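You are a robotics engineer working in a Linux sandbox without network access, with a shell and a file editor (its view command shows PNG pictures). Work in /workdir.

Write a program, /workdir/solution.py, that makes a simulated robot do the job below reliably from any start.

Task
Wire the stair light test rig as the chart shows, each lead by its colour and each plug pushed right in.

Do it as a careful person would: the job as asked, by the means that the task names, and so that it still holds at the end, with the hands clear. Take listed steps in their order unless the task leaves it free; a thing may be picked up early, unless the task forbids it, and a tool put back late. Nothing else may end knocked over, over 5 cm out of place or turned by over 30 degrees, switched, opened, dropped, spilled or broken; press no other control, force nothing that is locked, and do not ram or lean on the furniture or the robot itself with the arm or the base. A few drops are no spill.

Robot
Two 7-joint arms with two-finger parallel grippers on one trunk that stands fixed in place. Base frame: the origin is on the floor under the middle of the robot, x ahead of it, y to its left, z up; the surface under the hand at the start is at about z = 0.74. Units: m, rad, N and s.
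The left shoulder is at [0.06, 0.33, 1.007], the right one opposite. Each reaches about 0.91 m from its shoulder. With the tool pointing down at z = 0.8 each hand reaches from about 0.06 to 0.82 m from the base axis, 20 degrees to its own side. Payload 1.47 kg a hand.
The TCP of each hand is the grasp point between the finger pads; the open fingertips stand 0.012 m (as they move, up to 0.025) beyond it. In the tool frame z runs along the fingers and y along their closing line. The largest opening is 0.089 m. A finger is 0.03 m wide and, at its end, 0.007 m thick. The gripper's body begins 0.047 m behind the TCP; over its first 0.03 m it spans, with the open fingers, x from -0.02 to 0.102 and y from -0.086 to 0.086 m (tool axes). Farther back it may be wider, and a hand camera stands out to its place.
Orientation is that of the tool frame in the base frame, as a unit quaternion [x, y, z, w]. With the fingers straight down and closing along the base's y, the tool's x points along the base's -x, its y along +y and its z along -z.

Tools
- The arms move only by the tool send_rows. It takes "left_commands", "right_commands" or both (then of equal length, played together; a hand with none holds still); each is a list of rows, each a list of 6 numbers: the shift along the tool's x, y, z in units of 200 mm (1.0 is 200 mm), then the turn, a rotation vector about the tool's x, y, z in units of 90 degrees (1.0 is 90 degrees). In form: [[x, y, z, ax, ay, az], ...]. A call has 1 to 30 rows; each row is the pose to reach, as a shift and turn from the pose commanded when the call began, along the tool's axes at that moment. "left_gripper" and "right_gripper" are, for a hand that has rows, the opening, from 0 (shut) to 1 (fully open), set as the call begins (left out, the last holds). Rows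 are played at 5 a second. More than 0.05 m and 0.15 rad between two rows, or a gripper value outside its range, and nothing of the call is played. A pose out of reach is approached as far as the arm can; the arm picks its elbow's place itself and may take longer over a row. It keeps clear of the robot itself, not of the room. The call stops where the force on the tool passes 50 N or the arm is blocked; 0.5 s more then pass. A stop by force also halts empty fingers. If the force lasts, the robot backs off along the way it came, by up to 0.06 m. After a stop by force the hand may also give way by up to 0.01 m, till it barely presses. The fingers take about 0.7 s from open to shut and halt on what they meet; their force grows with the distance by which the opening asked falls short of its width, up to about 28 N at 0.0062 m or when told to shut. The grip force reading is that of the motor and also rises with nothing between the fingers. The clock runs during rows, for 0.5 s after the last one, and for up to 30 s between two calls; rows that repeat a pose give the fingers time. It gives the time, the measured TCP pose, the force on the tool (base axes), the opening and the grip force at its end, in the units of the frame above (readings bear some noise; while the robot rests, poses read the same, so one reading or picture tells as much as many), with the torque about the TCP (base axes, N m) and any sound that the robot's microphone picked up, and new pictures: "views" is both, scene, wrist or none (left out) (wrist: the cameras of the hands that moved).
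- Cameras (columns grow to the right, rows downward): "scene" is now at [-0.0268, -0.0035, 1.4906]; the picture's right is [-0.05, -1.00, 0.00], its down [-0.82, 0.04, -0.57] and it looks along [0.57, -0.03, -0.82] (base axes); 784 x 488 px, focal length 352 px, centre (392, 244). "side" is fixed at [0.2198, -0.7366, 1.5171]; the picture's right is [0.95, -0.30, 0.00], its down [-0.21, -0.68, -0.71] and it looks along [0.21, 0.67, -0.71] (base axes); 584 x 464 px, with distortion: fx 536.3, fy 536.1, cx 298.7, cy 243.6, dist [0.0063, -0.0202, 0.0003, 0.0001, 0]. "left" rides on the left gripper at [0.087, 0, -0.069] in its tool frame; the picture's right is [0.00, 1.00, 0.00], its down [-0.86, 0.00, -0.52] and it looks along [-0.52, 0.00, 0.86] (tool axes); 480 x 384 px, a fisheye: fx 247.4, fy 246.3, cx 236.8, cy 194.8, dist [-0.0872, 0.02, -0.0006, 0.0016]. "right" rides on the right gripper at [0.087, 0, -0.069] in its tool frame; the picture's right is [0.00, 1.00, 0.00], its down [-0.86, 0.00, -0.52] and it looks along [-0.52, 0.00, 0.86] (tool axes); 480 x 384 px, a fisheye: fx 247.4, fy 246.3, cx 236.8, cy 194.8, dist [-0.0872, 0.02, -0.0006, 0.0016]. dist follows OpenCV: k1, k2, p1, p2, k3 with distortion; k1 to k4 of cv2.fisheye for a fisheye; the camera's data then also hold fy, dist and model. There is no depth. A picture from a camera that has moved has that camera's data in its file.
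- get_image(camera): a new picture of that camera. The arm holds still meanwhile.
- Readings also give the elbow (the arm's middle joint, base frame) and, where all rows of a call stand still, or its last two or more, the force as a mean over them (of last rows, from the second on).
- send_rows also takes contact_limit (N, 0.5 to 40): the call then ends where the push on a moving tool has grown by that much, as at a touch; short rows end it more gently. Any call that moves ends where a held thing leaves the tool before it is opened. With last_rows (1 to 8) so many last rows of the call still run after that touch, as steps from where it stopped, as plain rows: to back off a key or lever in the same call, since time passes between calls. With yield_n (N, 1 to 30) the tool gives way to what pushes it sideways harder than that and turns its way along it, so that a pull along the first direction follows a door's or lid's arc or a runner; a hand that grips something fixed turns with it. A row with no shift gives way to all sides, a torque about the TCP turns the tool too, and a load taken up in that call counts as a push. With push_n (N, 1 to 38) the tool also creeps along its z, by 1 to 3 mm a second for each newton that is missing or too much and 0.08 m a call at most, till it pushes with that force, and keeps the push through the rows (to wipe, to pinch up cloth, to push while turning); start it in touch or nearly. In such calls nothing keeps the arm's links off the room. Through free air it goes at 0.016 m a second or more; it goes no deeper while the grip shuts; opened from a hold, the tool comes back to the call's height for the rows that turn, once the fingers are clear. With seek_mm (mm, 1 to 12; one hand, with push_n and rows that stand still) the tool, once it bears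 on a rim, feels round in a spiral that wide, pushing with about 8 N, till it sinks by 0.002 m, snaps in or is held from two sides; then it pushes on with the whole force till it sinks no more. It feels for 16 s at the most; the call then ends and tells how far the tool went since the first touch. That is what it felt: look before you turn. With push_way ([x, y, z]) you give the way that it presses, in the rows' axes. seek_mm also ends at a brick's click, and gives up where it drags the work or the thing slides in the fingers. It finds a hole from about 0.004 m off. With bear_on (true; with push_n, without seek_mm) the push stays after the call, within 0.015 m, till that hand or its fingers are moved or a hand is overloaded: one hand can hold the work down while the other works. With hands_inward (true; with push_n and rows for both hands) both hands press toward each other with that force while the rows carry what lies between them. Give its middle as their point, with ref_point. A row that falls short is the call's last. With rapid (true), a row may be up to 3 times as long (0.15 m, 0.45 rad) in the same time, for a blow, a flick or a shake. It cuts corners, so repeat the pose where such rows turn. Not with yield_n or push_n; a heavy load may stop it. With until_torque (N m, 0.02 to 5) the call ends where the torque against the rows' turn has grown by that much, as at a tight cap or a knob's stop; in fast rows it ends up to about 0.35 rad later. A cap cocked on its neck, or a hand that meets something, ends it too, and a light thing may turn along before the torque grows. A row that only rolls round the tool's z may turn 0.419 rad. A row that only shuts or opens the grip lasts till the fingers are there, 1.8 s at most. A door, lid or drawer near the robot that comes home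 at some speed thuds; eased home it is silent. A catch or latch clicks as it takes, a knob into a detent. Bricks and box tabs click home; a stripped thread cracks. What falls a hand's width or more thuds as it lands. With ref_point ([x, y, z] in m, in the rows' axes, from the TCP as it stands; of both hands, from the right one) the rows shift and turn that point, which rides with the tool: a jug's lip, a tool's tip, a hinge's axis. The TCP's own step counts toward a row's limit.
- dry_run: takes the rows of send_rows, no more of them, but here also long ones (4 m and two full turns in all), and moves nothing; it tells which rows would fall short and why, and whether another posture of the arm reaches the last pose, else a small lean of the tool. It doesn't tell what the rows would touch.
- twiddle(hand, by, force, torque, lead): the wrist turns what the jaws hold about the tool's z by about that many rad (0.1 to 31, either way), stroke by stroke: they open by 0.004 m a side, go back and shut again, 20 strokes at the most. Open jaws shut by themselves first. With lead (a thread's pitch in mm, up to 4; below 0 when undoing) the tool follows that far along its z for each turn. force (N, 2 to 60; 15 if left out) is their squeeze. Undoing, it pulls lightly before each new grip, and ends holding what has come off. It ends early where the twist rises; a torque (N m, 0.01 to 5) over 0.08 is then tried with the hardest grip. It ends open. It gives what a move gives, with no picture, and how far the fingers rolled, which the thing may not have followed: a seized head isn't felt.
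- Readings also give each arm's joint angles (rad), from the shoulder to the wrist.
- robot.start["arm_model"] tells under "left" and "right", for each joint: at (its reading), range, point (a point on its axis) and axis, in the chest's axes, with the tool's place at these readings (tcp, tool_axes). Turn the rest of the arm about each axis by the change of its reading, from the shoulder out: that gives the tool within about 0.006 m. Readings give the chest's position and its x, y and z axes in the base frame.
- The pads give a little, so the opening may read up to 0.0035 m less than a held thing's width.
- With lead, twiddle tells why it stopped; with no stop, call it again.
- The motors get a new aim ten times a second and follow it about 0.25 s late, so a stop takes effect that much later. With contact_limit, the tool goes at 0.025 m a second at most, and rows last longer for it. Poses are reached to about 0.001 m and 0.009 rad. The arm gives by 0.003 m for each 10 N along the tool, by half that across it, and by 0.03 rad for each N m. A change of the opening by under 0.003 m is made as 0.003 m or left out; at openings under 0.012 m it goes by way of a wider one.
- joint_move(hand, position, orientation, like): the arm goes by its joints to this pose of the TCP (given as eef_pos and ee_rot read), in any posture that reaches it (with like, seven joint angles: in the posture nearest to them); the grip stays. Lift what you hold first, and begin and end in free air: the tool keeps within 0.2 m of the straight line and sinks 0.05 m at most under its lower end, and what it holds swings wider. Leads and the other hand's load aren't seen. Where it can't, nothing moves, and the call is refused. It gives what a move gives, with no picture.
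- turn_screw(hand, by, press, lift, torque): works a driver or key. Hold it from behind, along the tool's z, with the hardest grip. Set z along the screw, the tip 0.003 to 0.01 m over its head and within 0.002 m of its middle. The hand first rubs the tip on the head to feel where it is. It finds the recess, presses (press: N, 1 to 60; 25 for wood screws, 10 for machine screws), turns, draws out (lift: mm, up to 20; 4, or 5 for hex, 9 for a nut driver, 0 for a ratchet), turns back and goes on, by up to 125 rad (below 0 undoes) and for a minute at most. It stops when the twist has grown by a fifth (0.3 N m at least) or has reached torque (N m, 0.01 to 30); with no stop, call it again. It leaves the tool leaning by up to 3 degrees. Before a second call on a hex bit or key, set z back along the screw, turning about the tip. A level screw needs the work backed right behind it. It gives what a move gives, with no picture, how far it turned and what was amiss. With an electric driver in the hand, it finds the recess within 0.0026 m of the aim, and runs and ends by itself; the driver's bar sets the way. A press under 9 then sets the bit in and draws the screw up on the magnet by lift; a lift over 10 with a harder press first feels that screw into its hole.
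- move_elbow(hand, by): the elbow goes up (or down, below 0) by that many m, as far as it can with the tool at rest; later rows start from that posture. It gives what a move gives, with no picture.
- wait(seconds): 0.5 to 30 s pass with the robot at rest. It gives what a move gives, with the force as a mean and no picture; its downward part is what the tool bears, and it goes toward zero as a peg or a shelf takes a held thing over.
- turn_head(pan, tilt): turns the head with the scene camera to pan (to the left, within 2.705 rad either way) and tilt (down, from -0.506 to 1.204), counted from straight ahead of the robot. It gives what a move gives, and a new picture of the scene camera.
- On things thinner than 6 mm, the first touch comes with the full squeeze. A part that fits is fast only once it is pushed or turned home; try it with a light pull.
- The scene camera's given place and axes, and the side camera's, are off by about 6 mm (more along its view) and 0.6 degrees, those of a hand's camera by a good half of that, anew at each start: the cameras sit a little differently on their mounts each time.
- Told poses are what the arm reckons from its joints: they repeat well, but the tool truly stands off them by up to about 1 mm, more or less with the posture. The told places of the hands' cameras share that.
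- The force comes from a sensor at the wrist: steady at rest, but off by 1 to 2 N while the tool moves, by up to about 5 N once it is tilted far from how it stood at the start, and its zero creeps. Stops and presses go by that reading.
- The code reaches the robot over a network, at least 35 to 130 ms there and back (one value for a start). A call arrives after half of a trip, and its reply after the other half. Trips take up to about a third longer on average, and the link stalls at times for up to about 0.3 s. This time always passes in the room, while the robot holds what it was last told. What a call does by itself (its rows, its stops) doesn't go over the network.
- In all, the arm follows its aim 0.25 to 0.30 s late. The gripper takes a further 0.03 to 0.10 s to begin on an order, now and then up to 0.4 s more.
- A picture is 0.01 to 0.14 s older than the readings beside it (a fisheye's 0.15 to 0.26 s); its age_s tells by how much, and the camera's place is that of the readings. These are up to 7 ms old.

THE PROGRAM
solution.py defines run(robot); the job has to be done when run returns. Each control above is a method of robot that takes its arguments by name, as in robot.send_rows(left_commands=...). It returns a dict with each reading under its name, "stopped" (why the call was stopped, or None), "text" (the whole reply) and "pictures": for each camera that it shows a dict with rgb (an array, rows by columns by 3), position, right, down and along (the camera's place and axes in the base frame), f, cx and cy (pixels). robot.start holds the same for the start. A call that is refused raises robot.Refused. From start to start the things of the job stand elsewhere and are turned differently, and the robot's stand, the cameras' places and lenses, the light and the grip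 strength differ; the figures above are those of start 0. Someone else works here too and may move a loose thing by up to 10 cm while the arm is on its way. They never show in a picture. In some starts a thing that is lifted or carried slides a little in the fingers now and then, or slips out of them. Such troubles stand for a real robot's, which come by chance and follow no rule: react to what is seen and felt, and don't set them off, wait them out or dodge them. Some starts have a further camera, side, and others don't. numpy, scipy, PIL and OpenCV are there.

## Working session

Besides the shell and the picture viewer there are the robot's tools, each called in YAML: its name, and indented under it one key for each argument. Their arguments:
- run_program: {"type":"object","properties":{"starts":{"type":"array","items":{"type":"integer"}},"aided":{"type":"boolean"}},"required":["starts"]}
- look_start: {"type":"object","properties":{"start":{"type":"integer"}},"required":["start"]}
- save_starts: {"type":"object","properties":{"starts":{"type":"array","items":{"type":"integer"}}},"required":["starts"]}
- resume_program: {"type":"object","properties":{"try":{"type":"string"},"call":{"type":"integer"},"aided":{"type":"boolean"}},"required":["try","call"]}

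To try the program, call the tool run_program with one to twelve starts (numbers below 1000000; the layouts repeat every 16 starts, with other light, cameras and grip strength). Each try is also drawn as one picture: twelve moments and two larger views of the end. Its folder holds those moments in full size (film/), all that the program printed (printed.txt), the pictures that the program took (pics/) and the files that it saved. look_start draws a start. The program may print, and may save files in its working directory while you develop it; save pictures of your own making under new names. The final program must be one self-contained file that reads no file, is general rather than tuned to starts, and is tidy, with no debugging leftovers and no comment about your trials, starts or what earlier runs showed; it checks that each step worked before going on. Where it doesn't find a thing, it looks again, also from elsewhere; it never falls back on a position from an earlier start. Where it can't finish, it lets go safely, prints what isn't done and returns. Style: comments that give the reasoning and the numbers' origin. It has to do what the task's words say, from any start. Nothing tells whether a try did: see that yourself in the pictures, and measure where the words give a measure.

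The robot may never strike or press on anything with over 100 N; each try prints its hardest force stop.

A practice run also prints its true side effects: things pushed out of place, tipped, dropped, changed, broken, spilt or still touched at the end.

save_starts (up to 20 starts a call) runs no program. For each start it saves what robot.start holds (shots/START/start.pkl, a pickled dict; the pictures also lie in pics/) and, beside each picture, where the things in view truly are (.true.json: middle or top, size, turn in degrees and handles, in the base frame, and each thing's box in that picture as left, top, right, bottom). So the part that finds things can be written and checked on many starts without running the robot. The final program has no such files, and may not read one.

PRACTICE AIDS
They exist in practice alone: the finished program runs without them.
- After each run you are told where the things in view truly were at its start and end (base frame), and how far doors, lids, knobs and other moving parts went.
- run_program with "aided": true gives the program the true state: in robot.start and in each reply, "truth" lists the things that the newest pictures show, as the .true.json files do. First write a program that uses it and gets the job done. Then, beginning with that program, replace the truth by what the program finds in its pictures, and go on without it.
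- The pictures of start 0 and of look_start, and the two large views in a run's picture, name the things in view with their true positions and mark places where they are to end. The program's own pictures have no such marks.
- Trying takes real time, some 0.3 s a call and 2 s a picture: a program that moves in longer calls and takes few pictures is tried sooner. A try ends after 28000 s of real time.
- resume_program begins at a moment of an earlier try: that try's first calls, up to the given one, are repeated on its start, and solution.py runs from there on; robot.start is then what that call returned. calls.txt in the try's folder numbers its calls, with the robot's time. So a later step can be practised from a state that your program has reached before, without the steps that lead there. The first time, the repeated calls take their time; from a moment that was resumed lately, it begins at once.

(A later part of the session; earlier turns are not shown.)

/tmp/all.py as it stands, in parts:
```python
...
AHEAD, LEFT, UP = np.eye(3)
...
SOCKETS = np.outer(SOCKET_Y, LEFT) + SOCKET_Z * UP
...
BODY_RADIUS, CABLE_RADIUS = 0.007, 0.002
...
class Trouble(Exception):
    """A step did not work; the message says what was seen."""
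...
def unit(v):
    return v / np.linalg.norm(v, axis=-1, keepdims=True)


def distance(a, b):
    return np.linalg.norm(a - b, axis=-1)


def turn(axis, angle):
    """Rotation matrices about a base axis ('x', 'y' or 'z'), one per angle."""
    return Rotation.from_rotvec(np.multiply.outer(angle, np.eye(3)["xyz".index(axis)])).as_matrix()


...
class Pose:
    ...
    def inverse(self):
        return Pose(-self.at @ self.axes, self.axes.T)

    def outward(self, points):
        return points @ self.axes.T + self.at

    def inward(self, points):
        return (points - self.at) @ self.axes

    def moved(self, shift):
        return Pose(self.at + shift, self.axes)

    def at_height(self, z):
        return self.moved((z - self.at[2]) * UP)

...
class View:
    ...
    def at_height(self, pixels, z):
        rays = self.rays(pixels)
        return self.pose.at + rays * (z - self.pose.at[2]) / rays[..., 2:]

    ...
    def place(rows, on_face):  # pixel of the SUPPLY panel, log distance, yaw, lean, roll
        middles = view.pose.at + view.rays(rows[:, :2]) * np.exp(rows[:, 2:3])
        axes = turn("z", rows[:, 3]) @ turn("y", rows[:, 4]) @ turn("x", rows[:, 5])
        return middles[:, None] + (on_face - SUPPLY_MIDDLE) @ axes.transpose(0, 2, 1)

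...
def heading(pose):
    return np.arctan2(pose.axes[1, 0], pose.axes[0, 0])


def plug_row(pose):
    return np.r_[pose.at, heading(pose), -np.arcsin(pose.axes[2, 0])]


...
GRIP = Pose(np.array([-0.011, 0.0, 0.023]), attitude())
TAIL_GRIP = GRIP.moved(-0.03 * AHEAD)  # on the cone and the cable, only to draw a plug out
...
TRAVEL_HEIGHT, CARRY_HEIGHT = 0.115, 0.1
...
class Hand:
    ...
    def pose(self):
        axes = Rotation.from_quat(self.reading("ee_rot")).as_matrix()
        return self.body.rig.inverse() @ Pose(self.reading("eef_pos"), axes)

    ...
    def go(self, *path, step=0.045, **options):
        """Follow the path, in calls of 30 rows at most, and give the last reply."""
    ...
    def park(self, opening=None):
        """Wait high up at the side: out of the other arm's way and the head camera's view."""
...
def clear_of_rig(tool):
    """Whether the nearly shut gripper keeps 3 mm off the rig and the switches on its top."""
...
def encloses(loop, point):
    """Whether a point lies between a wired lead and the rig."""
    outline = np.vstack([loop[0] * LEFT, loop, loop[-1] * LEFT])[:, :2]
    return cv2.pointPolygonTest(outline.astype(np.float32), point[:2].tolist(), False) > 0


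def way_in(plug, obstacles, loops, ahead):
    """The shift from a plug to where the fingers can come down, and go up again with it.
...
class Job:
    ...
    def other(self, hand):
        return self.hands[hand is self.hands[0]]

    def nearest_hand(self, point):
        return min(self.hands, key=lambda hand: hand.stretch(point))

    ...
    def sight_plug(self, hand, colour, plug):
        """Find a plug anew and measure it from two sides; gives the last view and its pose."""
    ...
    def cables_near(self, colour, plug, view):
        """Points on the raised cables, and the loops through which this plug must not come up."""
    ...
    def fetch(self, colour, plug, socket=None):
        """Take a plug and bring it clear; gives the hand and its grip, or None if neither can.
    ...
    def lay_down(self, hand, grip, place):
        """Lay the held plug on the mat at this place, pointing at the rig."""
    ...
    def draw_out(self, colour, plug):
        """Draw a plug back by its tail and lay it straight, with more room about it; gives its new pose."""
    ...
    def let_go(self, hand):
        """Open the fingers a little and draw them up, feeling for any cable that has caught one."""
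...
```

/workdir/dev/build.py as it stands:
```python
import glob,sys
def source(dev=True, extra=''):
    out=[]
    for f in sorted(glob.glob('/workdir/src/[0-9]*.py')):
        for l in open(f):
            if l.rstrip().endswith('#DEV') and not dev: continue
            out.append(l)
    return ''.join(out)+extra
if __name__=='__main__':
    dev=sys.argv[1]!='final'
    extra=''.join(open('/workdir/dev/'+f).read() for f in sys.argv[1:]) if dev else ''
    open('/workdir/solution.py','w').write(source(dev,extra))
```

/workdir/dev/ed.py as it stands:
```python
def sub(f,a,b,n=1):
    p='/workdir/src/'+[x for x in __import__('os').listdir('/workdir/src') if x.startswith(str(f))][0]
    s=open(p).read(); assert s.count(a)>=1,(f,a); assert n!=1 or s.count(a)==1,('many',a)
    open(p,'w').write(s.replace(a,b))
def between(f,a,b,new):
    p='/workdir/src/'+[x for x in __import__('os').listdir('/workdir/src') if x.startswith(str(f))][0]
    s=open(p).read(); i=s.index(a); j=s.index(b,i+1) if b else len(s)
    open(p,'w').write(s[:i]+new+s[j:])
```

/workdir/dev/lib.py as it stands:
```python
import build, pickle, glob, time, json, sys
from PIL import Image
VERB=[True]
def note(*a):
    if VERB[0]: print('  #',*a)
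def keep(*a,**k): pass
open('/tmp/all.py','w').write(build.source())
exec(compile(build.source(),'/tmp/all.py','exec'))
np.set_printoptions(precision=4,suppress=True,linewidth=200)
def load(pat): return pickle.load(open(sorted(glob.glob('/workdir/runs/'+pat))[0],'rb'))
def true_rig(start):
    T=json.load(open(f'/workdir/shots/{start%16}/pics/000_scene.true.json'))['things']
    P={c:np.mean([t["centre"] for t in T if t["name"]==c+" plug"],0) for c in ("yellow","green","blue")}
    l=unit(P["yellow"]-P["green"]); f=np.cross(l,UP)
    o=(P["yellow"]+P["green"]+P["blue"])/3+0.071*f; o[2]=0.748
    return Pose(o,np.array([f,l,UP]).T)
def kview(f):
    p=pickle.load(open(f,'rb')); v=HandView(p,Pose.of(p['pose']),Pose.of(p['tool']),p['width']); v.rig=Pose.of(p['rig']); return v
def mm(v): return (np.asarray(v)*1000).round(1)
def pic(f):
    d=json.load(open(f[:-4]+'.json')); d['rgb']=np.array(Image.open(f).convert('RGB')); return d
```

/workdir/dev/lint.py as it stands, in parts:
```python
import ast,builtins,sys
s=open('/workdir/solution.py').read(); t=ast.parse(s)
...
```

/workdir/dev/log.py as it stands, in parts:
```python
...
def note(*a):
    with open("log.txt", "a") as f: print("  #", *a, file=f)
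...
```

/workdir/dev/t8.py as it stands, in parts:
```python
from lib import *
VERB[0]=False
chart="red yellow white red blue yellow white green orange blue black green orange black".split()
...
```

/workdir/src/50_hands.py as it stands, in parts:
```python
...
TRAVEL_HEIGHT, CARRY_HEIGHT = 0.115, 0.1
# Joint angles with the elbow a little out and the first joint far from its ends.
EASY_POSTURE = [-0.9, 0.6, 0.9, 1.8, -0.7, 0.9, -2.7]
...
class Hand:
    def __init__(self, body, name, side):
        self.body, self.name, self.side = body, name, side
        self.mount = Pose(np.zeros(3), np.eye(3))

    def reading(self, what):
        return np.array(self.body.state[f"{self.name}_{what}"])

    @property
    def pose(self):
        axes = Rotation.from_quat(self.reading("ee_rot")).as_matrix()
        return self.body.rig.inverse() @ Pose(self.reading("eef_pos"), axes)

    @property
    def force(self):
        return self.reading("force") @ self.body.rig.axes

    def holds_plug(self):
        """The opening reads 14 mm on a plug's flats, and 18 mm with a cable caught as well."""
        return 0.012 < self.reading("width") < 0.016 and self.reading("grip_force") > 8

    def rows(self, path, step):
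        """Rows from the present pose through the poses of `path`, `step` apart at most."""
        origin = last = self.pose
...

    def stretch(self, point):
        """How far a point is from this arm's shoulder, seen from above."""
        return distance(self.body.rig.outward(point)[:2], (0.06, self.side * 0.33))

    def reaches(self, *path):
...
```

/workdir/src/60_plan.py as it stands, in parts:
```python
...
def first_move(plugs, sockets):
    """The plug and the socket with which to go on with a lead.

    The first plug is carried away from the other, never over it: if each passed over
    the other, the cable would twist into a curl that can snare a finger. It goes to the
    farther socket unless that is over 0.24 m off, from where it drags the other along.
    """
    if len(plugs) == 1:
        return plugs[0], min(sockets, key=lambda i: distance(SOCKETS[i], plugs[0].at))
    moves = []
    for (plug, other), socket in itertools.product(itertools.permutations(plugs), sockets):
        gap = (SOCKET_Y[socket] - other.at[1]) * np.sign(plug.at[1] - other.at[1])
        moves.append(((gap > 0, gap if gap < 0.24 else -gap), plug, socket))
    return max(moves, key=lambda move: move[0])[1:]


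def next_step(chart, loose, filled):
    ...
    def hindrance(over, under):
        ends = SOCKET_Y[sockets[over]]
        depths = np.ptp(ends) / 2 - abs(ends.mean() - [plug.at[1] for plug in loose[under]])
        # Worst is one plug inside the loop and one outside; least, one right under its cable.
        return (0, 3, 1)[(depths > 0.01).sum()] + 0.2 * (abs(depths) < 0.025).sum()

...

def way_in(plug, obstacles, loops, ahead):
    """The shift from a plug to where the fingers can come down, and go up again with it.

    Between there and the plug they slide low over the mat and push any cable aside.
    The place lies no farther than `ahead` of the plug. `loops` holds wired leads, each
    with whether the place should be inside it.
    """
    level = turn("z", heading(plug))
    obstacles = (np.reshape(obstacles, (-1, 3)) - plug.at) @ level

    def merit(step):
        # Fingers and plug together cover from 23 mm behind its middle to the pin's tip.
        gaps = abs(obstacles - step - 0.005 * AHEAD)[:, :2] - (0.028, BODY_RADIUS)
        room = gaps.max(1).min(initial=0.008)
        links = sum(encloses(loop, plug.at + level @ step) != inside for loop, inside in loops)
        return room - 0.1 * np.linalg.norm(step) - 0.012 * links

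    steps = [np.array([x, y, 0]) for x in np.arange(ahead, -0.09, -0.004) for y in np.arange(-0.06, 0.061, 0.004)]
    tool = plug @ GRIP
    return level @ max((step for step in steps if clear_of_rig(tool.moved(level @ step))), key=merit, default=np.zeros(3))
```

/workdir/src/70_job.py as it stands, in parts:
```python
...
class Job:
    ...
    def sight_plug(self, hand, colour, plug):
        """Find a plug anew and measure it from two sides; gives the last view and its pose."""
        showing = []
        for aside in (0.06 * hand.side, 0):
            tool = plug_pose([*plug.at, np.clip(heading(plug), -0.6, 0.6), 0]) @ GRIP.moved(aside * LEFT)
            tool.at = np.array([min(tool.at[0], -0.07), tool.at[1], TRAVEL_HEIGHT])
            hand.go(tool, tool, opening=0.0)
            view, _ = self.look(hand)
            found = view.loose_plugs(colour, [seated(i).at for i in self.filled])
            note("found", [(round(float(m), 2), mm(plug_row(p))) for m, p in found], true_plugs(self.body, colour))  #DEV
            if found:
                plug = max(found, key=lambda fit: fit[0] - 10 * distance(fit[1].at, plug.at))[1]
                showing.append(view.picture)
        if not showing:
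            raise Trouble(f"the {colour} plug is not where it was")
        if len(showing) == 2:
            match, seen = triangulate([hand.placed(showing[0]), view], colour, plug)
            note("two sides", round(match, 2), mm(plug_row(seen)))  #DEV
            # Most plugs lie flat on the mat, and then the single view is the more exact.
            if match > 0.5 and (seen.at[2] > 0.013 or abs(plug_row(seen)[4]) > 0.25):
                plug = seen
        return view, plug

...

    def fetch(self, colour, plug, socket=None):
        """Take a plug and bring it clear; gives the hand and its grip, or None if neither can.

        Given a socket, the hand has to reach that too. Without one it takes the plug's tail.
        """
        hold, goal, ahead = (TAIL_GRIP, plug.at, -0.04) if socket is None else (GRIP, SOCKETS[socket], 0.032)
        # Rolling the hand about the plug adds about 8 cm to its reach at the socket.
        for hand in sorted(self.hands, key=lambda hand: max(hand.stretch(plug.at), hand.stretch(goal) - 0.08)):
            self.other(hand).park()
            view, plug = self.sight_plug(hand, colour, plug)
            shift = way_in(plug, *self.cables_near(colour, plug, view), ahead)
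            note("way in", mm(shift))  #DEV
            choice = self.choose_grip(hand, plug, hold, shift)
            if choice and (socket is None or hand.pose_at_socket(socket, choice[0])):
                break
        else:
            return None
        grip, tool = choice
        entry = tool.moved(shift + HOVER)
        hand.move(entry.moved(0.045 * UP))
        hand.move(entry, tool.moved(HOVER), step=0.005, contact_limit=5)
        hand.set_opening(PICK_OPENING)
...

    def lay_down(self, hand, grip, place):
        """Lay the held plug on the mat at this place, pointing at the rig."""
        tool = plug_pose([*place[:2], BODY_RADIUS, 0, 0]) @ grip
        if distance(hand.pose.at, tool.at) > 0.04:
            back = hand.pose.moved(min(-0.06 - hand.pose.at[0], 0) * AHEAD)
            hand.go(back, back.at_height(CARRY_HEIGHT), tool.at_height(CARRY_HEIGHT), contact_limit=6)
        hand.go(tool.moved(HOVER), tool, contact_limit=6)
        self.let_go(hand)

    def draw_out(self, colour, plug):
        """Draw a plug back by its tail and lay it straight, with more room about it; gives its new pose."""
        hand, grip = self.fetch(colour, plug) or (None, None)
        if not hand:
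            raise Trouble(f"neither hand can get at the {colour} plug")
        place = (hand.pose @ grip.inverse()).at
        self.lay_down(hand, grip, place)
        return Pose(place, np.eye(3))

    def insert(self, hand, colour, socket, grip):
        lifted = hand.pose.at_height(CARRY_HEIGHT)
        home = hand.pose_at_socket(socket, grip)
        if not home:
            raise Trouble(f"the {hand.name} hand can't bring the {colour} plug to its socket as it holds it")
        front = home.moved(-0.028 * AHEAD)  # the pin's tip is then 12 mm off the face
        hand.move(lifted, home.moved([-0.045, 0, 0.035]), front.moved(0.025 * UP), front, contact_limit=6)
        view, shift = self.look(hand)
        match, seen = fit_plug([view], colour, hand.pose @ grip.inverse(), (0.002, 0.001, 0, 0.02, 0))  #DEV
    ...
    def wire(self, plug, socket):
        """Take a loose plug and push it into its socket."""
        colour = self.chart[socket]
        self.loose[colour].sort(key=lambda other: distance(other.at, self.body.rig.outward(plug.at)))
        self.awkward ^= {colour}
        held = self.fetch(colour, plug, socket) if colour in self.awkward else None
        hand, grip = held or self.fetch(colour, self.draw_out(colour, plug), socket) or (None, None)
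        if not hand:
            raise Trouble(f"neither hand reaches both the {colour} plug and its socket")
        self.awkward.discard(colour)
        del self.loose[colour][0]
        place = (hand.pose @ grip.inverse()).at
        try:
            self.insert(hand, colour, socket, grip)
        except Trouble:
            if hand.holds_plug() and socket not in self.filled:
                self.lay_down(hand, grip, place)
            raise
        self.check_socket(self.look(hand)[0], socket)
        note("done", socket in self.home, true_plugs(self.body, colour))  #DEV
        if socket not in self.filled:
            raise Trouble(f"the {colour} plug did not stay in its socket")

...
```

```bash
cd /workdir; grep -n "passed its limit" runs/012_start57/log.txt | cut -c1-20; dev/L 012_start57 618 632 190 | grep -v "rig_shift" | sed -E 's/ q=\[[^]]*\]//'; cat > dev/snap.py <<'EOF'
import sys,re,glob
for d in sorted(glob.glob('/workdir/runs/'+sys.argv[1])):
    out=[];cur=None; T={}
    lt=0
    for l in open(d+'/log.txt'):
        m=re.match(r'c\d+ t=([\d.]+) w=\d+ (\S+)',l)
        if m: T[m[2]]=T.get(m[2],0)+float(m[1])-lt; lt=float(m[1])
        if '=========' in l:
            cur=[('P' if ' press ' in l else ' '+l.split()[-1][:-2]+':'),0,'']; out.append(cur)
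        if cur and ('push<' in l or '<insert' in l or 'insert<' in l) and 'F=' in l:
            f=-float(re.search(r'F=\[([-\d.]+)',l)[1])
            if 'snap' in l: cur[2]='*'
            elif not cur[2]: cur[1]=max(cur[1],f)
    print(d[-8:],''.join(f'{a}{b:.0f}{c}' for a,b,c in out))
    if len(sys.argv)>2: print(sorted([(round(v),k) for k,v in T.items()])[::-1][:16])
EOF
python3 dev/snap.py '012_*'; python3 dev/snap.py '012_start42' t | tail -1; grep -ho "w=14.[0-9] g=[0-9.]*" runs/012_start{35,57,42,102}/log.txt | awk 'NR%90==0' | tr '\n' ' '
```

```text
629:c408 t=709.6 w=2
 # found [(0.74 ([-71.4 -79.2 7.  471.7 0. ]))] []
 # two sides 0.82 [-69.8 -78.5 6.4 531.7 154.8]
 # way in [-19.3 -50.2 0. ]
c403 t=699.6 fetch<draw_out R n=2 at=[-127.6 -146.3 92. ] r=[-0. -0.002 0.473] F=[-0.8 -0.5 0.8] w=0.0 
c404 t=705.2 fetch<draw_out R n=21 at=[-108.2 -98.6 45.6] r=[-0. 0. 0.472] F=[-0.9 -0.5 1.0] w=0.0 {cl5} 
c405 t=706.6 set_opening<fetch R n=2 at=[-108.2 -98.6 45.6] r=[-0. 0. 0.472] F=[-0.8 -0.7 1.0] w=28.0 
 # low 0.48 [ 1.2 0.4 0. -5.9 0. ]
c407 t=708.6 lower<fetch R n=6 at=[-107.5 -98.1 29.8] r=[-0. 0. 0.472] F=[-0.9 -0.6 1.4] w=28.0 {cl6} 
c408 t=709.6 set_opening<fetch R n=2 at=[-108.3 -98.1 31.4] r=[-0.002 -0.002 0.473] F=[-1.2 -1.0 2.9] w=4.3 stopped in row 1 (right hand): the force on the
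c410 t=711.9 fetch<draw_out R n=3 at=[-111.1 -109.3 47.4] r=[0.004 -0.01 0.475] F=[1.8 1.9 1.5] w=4.1 {cl6} stopped in row 2 (right hand): the force on the
 # TROUBLE stopped in row 2 (right hand): the force on the tool changed by as much as was asked; the commanded pose now lies on the row's line as far along as the tool got
start102  -54:12P18* -254:10P21* 290:0* 160:12P20* 254:11P21* 54:13P23* 18:10* 218:0 218:0 218:0 218:0 -290:10P18* -160:11P12* 124:12P16* -124:0 -124:13P19* -218:13P20* -18:10*
_start35  -54:13P13* -254:0 -254:0 -254:10P10* 290:10P18* 160:14P17* 254:11P20* 54:14P15* 18:13P14* 218:0 218:0 218:0 218:0 -290:9P10* -160:11P12* 124:12P21* -124:0 -124:11P22* -218:10P20* -18:13P17*
_start42  -54:10* -254:9P17* 290:11P12* 160:9* 254:11P12* 54:14P18* 18:14P17* 218:12P14* -290:10P10* -160:9* 124:11P19* -124:12P14* -218:13P16* -18:14P14*
_start57  -54:12P13* -254:9P15* 290:8P9* 160:10* 254:10P21* 54:9* 18:15P15* 218:9* -290:10P13* -160:0 -160:0 -160:10P13* 124:12P17* -124:13P20* -218:9* -18:13P13*
[(238, 'insert<wire'), (94, 'fetch<wire'), (75, 'push<insert'), (68, 'steady<press_home'), (64, 'push<press_home'), (62, 'sight_plug<fetch'), (61, 'park<press_home'), (48, 'let_go<insert'), (40, 'let_go<press_home'), (39, 'set_opening<let_go'), (39, 'set_opening<fetch'), (34, 'lower<press_home'), (32, 'press_home<wire_all'), (29, 'park<fetch'), (29, 'lower<fetch'), (25, 'press<steady')]
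w=14.1 g=27.8 w=14.1 g=28.4 w=14.0 g=27.8 w=14.0 g=27.9 w=14.0 g=27.6 w=14.0 g=28.0 w=14.0 g=27.7 w=14.0 g=28.2 
```

```bash
cd /workdir/dev; cat > e.py <<'EOF'
from ed import *
sub(60,'''        # Worst is one plug inside the loop and one outside; least, one right under its cable.
        return (0, 3, 1)[(depths > 0.01).sum()] + 0.2 * (abs(depths) < 0.025).sum()''','''        # Over the row a loop is about 30 mm narrower on each side than at the sockets. Worst
        # is one plug inside it and one outside; least, one right under its cable.
        return (0, 3, 1)[(depths > 0.03).sum()] + 0.2 * (abs(depths) <= 0.03).sum()''')
sub(60,'''farther socket unless that is over 0.24 m off, from where it drags the other along.''','''farther socket unless that is over 0.24 m off, where the cable swings the other round.''')
between(60,'def way_in',None,'''def way_in(plug, aim, obstacles, loops):
    """The shift from a plug to a place near `aim` where the fingers can come down, and go up with it.

    Between there and the plug they slide low over the mat and push any cable aside.
    `loops` holds wired leads, each with whether the place should be inside it.
    """
    level = turn("z", heading(plug))
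    obstacles = np.reshape(obstacles, (-1, 3))

    def merit(place):
        # Fingers and plug together cover from 23 mm behind its middle to the pin's tip.
        gaps = abs((obstacles - place) @ level - 0.005 * AHEAD)[:, :2] - (0.028, BODY_RADIUS)
        room = gaps.max(1).min(initial=0.008)  # that much is plenty
        links = sum(encloses(loop, place) != inside for loop, inside in loops)
        # A millimetre of room is worth ten of sliding; not to link two leads, sixty.
        return 10 * room - distance(place, aim) - 0.06 * links

    offsets = np.arange(-16, 17) * 0.004
    places = [aim + (x, y, 0) for x in offsets for y in offsets]
    tool = (plug @ GRIP).moved(-plug.at)
    return max((place for place in places if place[0] < -0.04 and clear_of_rig(tool.moved(place))),
               key=merit, default=aim) - plug.at


''')
between(70,'        hold, goal, ahead =','            note("way in"','''        hold, goals = (TAIL_GRIP, []) if drawing_out else (GRIP, [SOCKETS[socket]])

        def strain(hand):  # rolling about the plug adds 6 cm to a hand's reach at the socket
            return max([hand.stretch(plug.at)] + [hand.stretch(goal) - 0.06 for goal in goals])

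        for hand in sorted(self.hands, key=strain):
            if strain(hand) > REACH + 0.02:
                continue
            self.other(hand).park()
            view, plug = self.sight_plug(hand, colour, plug)
            obstacles, loops = self.cables_near(colour, plug, view)
            aim = plug.at
            if drawing_out:  # toward the hand that is best placed for the socket, and into its reach
                way = (self.nearest_hand(SOCKETS[socket]).shoulder - plug.at) * (1, 1, 0)
                aim, loops = aim + unit(way) * np.clip(np.linalg.norm(way) - REACH + 0.025, 0.05, 0.1), []
            shift = way_in(plug, aim, obstacles, loops)
''')
between(70,'    def fetch','        hold, goals','''    def fetch(self, plug, socket, drawing_out=False):
        """Take a plug and bring it clear of the cables; gives the hand and its grip, or None if neither can."""
        colour = self.chart[socket]
''')
sub(70,'if choice and (socket is None or hand','if choice and (drawing_out or hand')
between(70,'    def lay_down','    def insert','''    def draw_out(self, plug, socket):
        """Draw a plug by its tail to where there is more room and reach; gives its new pose."""
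        hand, grip = self.fetch(plug, socket, drawing_out=True) or (None, None)
        if not hand:
            raise Trouble(f"neither hand can get at the {self.chart[socket]} plug")
        plug = (hand.pose @ grip.inverse()).at_height(BODY_RADIUS)
        hand.go(plug @ grip, contact_limit=5)
        self.let_go(hand)
        return plug

''')
between(70,'        held = self.fetch(','        if not hand:','''        held = self.fetch(plug, socket) if colour in self.awkward else None
        hand, grip = held or self.fetch(self.draw_out(plug, socket), socket) or (None, None)
''')
sub(70,'''        place = (hand.pose @ grip.inverse()).at
        try:''','''        source = (hand.pose @ grip.inverse()).at_height(BODY_RADIUS) @ grip
        try:''')
sub(70,'''                self.lay_down(hand, grip, place)
''','''                back = hand.pose.moved(min(-0.06 - hand.pose.at[0], 0) * AHEAD)
                hand.go(back, back.at_height(CARRY_HEIGHT), source.at_height(CARRY_HEIGHT), source, contact_limit=6)
''')
sub(70,'(seen.at[2] > 0.013 or abs(plug_row(seen)[4]) > 0.25)','(seen.at[2] > 0.02 or abs(plug_row(seen)[4]) > 0.45)')
sub(50,'''    def stretch(self, point):
        """How far a point is from this arm's shoulder, seen from above."""
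        return distance(self.body.rig.outward(point)[:2], (0.06, self.side * 0.33))
''','''    @property
    def shoulder(self):
        return self.body.rig.inward(SHOULDER * (1, self.side, 1))

    def stretch(self, point):
        """How far a point is from this arm's shoulder, seen from above."""
        return distance(point[:2], self.shoulder[:2])
''')
sub(50,'''# Joint angles with the elbow''','''SHOULDER = np.array([0.06, 0.33, 1.007])  # the left one in the base frame, as stated
REACH = 0.77  # from a shoulder to a plug on the mat, seen from above, as dry_run tells it
# Joint angles with the elbow''')
EOF
python3 e.py; python3 t8.py | sed -E 's/([a-z]+)-?[0-9]+>/\1>/g' | sort | uniq -c; python3 build.py log.py; python3 lint.py; grep -h "chest position" -r ../start0 2>/dev/null | head -2; python3 - <<'EOF'
import pickle
for s in range(16):
    d=pickle.load(open(f'/workdir/shots/{s}/start.pkl','rb')); print(d['chest position'],end=' ')
EOF
```

```text
      2 whi>18 bla>-290 ora>-54 red>290 blu>-124 yel>254 gre>-218 0.0
      8 whi>18 bla>-290 ora>-54 red>290 yel>254 blu>-124 gre>-218 0.0
      2 whi>18 bla>-290 ora>-54 red>290 yel>254 blu>124 gre>-218 0.0
undefined set()
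unused set()
longest 304 lines 1363
[0.0, -0.0001, 1.007] [0.0, -0.0001, 1.007] [-0.0001, -0.0, 1.0071] [-0.0, -0.0, 1.007] [-0.0, 0.0001, 1.007] [-0.0, -0.0, 1.0069] [0.0002, 0.0, 1.0072] [0.0001, 0.0001, 1.0072] [-0.0, -0.0001, 1.0071] [0.0001, -0.0, 1.0067] [0.0003, -0.0, 1.0072] [-0.0, 0.0, 1.0071] [-0.0001, 0.0001, 1.0072] [0.0001, 0.0, 1.0069] [0.0, 0.0, 1.007] [0.0002, -0.0001, 1.007] 
```

run_program:
  starts: [51,118,73,61]
  aided: true

```text
start 51: the program ran to its end; ended at 1150 s after 748 calls; force stops 0; side effects: none; picture: runs/013_start51/film.png
truly, at the start (base frame, m): red lead middle [0.534, 0.133, 0.751]; red plug middle [0.652, 0.155, 0.755], turned 89.0 degrees; red plug middle [0.652, 0.111, 0.755], turned 89.0 degrees; yellow lead middle [0.536, 0.349, 0.751]; yellow plug middle [0.654, 0.371, 0.755], turned 89.0 degrees; yellow plug middle [0.654, 0.327, 0.755], turned 89.0 degrees; white lead middle [0.53, -0.19, 0.751]; white plug middle [0.649, -0.169, 0.755], turned 89.0 degrees; white plug middle [0.649, -0.213, 0.755], turned 89.0 degrees; blue lead middle [0.532, 0.026, 0.751]; blue plug middle [0.651, 0.047, 0.755], turned 89.0 degrees; blue plug middle [0.651, 0.003, 0.755], turned 89.0 degrees; green lead middle [0.529, -0.298, 0.751]; green plug middle [0.648, -0.277, 0.755], turned 89.0 degrees; green plug middle [0.648, -0.321, 0.755], turned 89.0 degrees; orange lead middle [0.535, 0.241, 0.751]
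truly, at the end (base frame, m): red lead middle [0.605, 0.241, 0.766]; red plug middle [0.714, 0.313, 0.79], turned 90.0 degrees; red plug middle [0.712, 0.184, 0.79], turned 89.0 degrees; yellow lead middle [0.622, 0.181, 0.774]; yellow plug middle [0.711, 0.078, 0.79], turned 89.0 degrees; yellow plug middle [0.713, 0.277, 0.79], turned 90.0 degrees; white lead middle [0.633, 0.18, 0.775]; white plug middle [0.71, 0.042, 0.79], turned 89.0 degrees; white plug middle [0.713, 0.242, 0.79], turned 89.0 degrees; blue lead middle [0.615, 0.026, 0.772]; blue plug middle [0.713, 0.147, 0.79], turned 90.0 degrees; blue plug middle [0.71, -0.1, 0.79], turned 89.0 degrees; green lead middle [0.618, -0.093, 0.775]; green plug middle [0.708, -0.194, 0.79], turned 89.0 degrees; green plug middle [0.711, 0.005, 0.79], turned 90.0 degrees; orange lead middle [0.622, -0.128, 0.773]
home 14

start 118: the program ran to its end; ended at 1372 s after 762 calls; force stops 0; side effects: none; picture: runs/013_start118/film.png
truly, at the start (base frame, m): red lead middle [0.526, -0.022, 0.751]; red plug middle [0.644, 0.0, 0.755], turned 90.0 degrees; red plug middle [0.644, -0.044, 0.755], turned 90.0 degrees; yellow lead middle [0.526, 0.194, 0.751]; yellow plug middle [0.644, 0.216, 0.755], turned 90.0 degrees; yellow plug middle [0.644, 0.172, 0.755], turned 90.0 degrees; white lead middle [0.525, -0.346, 0.751]; white plug middle [0.644, -0.324, 0.755], turned 90.0 degrees; white plug middle [0.644, -0.368, 0.755], turned 90.0 degrees; blue lead middle [0.525, -0.13, 0.751]; blue plug middle [0.644, -0.108, 0.755], turned 90.0 degrees; blue plug middle [0.644, -0.152, 0.755], turned 90.0 degrees; green lead middle [0.526, -0.454, 0.751]; green plug middle [0.644, -0.432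, 0.755], turned 90.0 degrees; green plug middle [0.644, -0.476, 0.755], turned 90.0 degrees; orange lead middle [0.526, 0.086, 0.751]
truly, at the end (base frame, m): red lead middle [0.601, 0.099, 0.758]; red plug middle [0.658, -0.004, 0.756], turned 25.0 degrees; red plug middle [0.704, 0.16, 0.79], turned 91.0 degrees; yellow lead middle [0.615, 0.027, 0.774]; yellow plug middle [0.704, -0.075, 0.79], turned 90.0 degrees; yellow plug middle [0.704, 0.124, 0.79], turned 90.0 degrees; white lead middle [0.647, 0.035, 0.78]; white plug middle [0.704, -0.111, 0.79], turned 89.0 degrees; white plug middle [0.703, 0.088, 0.79], turned 90.0 degrees; blue lead middle [0.606, -0.129, 0.771]; blue plug middle [0.703, -0.006, 0.79], turned 90.0 degrees; blue plug middle [0.703, -0.254, 0.79], turned 90.0 degrees; green lead middle [0.563, -0.384, 0.761]; green plug middle [0.7, -0.348, 0.79], turned 90.0 degrees; green plug middle [0.645, -0.48, 0.756], turned 72.0 degrees; orange lead middle [0.614, -0.282, 0.774]
Looking again: stopped in row 6 (left hand): the force on the tool changed by as much as was asked; the commanded pose now lies on the row's line, as far along as the tool got.
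Looking again: the red plug is not where it was.
Looking again: the red plug is not where it was.
Looking again: the red plug is not where it was.
Looking again: the green plug did not snap home.
Looking again: the right hand fell short.
Looking again: the right hand fell short.
Looking again: the green plug did not snap home.
home 11

start 73: the program ran to its end; ended at 1041 s after 678 calls; force stops 0; side effects: none; picture: runs/013_start73/film.png
truly, at the start (base frame, m): red lead middle [0.376, 0.128, 0.751]; red plug middle [0.494, 0.15, 0.755], turned 90.0 degrees; red plug middle [0.494, 0.106, 0.755], turned 90.0 degrees; yellow lead middle [0.376, 0.344, 0.751]; yellow plug middle [0.494, 0.366, 0.755], turned 90.0 degrees; yellow plug middle [0.494, 0.322, 0.755], turned 90.0 degrees; white lead middle [0.375, -0.196, 0.751]; white plug middle [0.494, -0.174, 0.755], turned 90.0 degrees; white plug middle [0.494, -0.218, 0.755], turned 90.0 degrees; blue lead middle [0.375, 0.02, 0.751]; blue plug middle [0.494, 0.042, 0.755], turned 90.0 degrees; blue plug middle [0.494, -0.002, 0.755], turned 90.0 degrees; green lead middle [0.375, -0.304, 0.751]; green plug middle [0.494, -0.282, 0.755], turned 90.0 degrees; green plug middle [0.494, -0.326, 0.755], turned 90.0 degrees; orange lead middle [0.376, 0.236, 0.751]
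truly, at the end (base frame, m): red lead middle [0.449, 0.23, 0.764]; red plug middle [0.555, 0.31, 0.79], turned 91.0 degrees; red plug middle [0.556, 0.18, 0.79], turned 90.0 degrees; yellow lead middle [0.465, 0.176, 0.775]; yellow plug middle [0.556, 0.074, 0.79], turned 90.0 degrees; yellow plug middle [0.554, 0.274, 0.79], turned 90.0 degrees; white lead middle [0.482, 0.177, 0.777]; white plug middle [0.555, 0.038, 0.79], turned 89.0 degrees; white plug middle [0.555, 0.238, 0.79], turned 90.0 degrees; blue lead middle [0.459, 0.02, 0.772]; blue plug middle [0.555, 0.144, 0.79], turned 90.0 degrees; blue plug middle [0.556, -0.104, 0.79], turned 90.0 degrees; green lead middle [0.463, -0.098, 0.775]; green plug middle [0.555, -0.198, 0.79], turned 90.0 degrees; green plug middle [0.555, 0.002, 0.79], turned 90.0 degrees; orange lead middle [0.466, -0.133, 0.773]
home 14

start 61: the program ran to its end; ended at 1141 s after 701 calls; force stops 0; side effects: none; picture: runs/013_start61/film.png
truly, at the start (base frame, m): red lead middle [0.419, 0.187, 0.751]; red plug middle [0.537, 0.21, 0.755], turned 90.0 degrees; red plug middle [0.537, 0.166, 0.755], turned 90.0 degrees; yellow lead middle [0.419, 0.404, 0.751]; yellow plug middle [0.537, 0.426, 0.755], turned 90.0 degrees; yellow plug middle [0.537, 0.382, 0.755], turned 90.0 degrees; white lead middle [0.419, -0.136, 0.751]; white plug middle [0.537, -0.114, 0.755], turned 90.0 degrees; white plug middle [0.537, -0.158, 0.755], turned 90.0 degrees; blue lead middle [0.419, 0.08, 0.751]; blue plug middle [0.537, 0.102, 0.755], turned 90.0 degrees; blue plug middle [0.537, 0.058, 0.755], turned 90.0 degrees; green lead middle [0.419, -0.244, 0.751]; green plug middle [0.537, -0.222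, 0.755], turned 90.0 degrees; green plug middle [0.537, -0.266, 0.755], turned 90.0 degrees; orange lead middle [0.419, 0.296, 0.751]
truly, at the end (base frame, m): red lead middle [0.492, 0.292, 0.764]; red plug middle [0.598, 0.369, 0.79], turned 91.0 degrees; red plug middle [0.597, 0.24, 0.79], turned 90.0 degrees; yellow lead middle [0.508, 0.237, 0.774]; yellow plug middle [0.598, 0.134, 0.79], turned 90.0 degrees; yellow plug middle [0.598, 0.334, 0.79], turned 90.0 degrees; white lead middle [0.525, 0.237, 0.777]; white plug middle [0.598, 0.098, 0.79], turned 89.0 degrees; white plug middle [0.597, 0.298, 0.79], turned 90.0 degrees; blue lead middle [0.501, 0.08, 0.772]; blue plug middle [0.598, 0.204, 0.79], turned 90.0 degrees; blue plug middle [0.598, -0.044, 0.79], turned 90.0 degrees; green lead middle [0.506, -0.039, 0.775]; green plug middle [0.598, -0.138, 0.79], turned 90.0 degrees; green plug middle [0.598, 0.062, 0.79], turned 90.0 degrees; orange lead middle [0.509, -0.073, 0.772]
home 14
```

```bash
cd /workdir; ls; ls runs | tail -8; wc -l src/*.py; grep -n "TROUBLE\|=========" runs/013_start118/log.txt | cut -c1-200
```

```text
dev
pics
runs
shots
solution.py
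src
start0
v
012_start102
012_start35
012_start42
012_start57
013_start118
013_start51
013_start61
013_start73
   67 src/10_head.py
  129 src/20_geometry.py
  278 src/30_rig.py
  177 src/40_plugs.py
  187 src/50_hands.py
   90 src/60_plan.py
  404 src/70_job.py
 1332 total
28:  # ========= white [ -75.2 -194.6    7. ] 18.0
69:  # ========= white [ -76.5 -237.9    7. ] 218.0
111:  # ========= white press 218.0
138:  # ========= black [ -77.7 -132.2    7. ] -290.0
178:  # ========= black press -290.0
202:  # ========= black [-75. -85.   7.] -160.0
241:  # ========= black press -160.0
265:  # ========= orange [-76.6 195.4   7. ] -54.0
305:  # ========= orange press -54.0
329:  # ========= orange [-76.5 237.8   7. ] -254.0
371:  # ========= orange press -254.0
395:  # ========= red [-75.  132.9   7. ] 290.0
421:  # TROUBLE stopped in row 6 (left hand): the force on the tool changed by as much as was asked; the commanded pose now lies on the row's line, as far along as the tool got
460:  # ========= red [-67.3 125.3   7. ] 290.0
499:  # ========= red press 290.0
527:  # ========= red [-76.6  92.1   7. ] 160.0
536:  # TROUBLE the red plug is not where it was
598:  # ========= red [-60.6 132.7   7. ] 160.0
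607:  # TROUBLE the red plug is not where it was
669:  # ========= red [-60.2 133.    7. ] 160.0
678:  # TROUBLE the red plug is not where it was
714:  # ========= yellow [-75.8 302.    7. ] 254.0
757:  # ========= yellow press 254.0
784:  # ========= yellow [-77.1 344.8   7. ] 54.0
825:  # ========= blue [-75.7  19.3   7. ] 124.0
867:  # ========= blue [-75.8 -22.7   7. ] -124.0
907:  # ========= green [ -76.4 -302.4    7. ] -218.0
946:  # ========= green press -218.0
963:  # TROUBLE the green plug did not snap home
1030:  # ========= green press -218.0
1033:  # TROUBLE the right hand fell short
1097:  # ========= green press -218.0
1100:  # TROUBLE the right hand fell short
1164:  # ========= green press -218.0
1182:  # TROUBLE the green plug did not snap home
```

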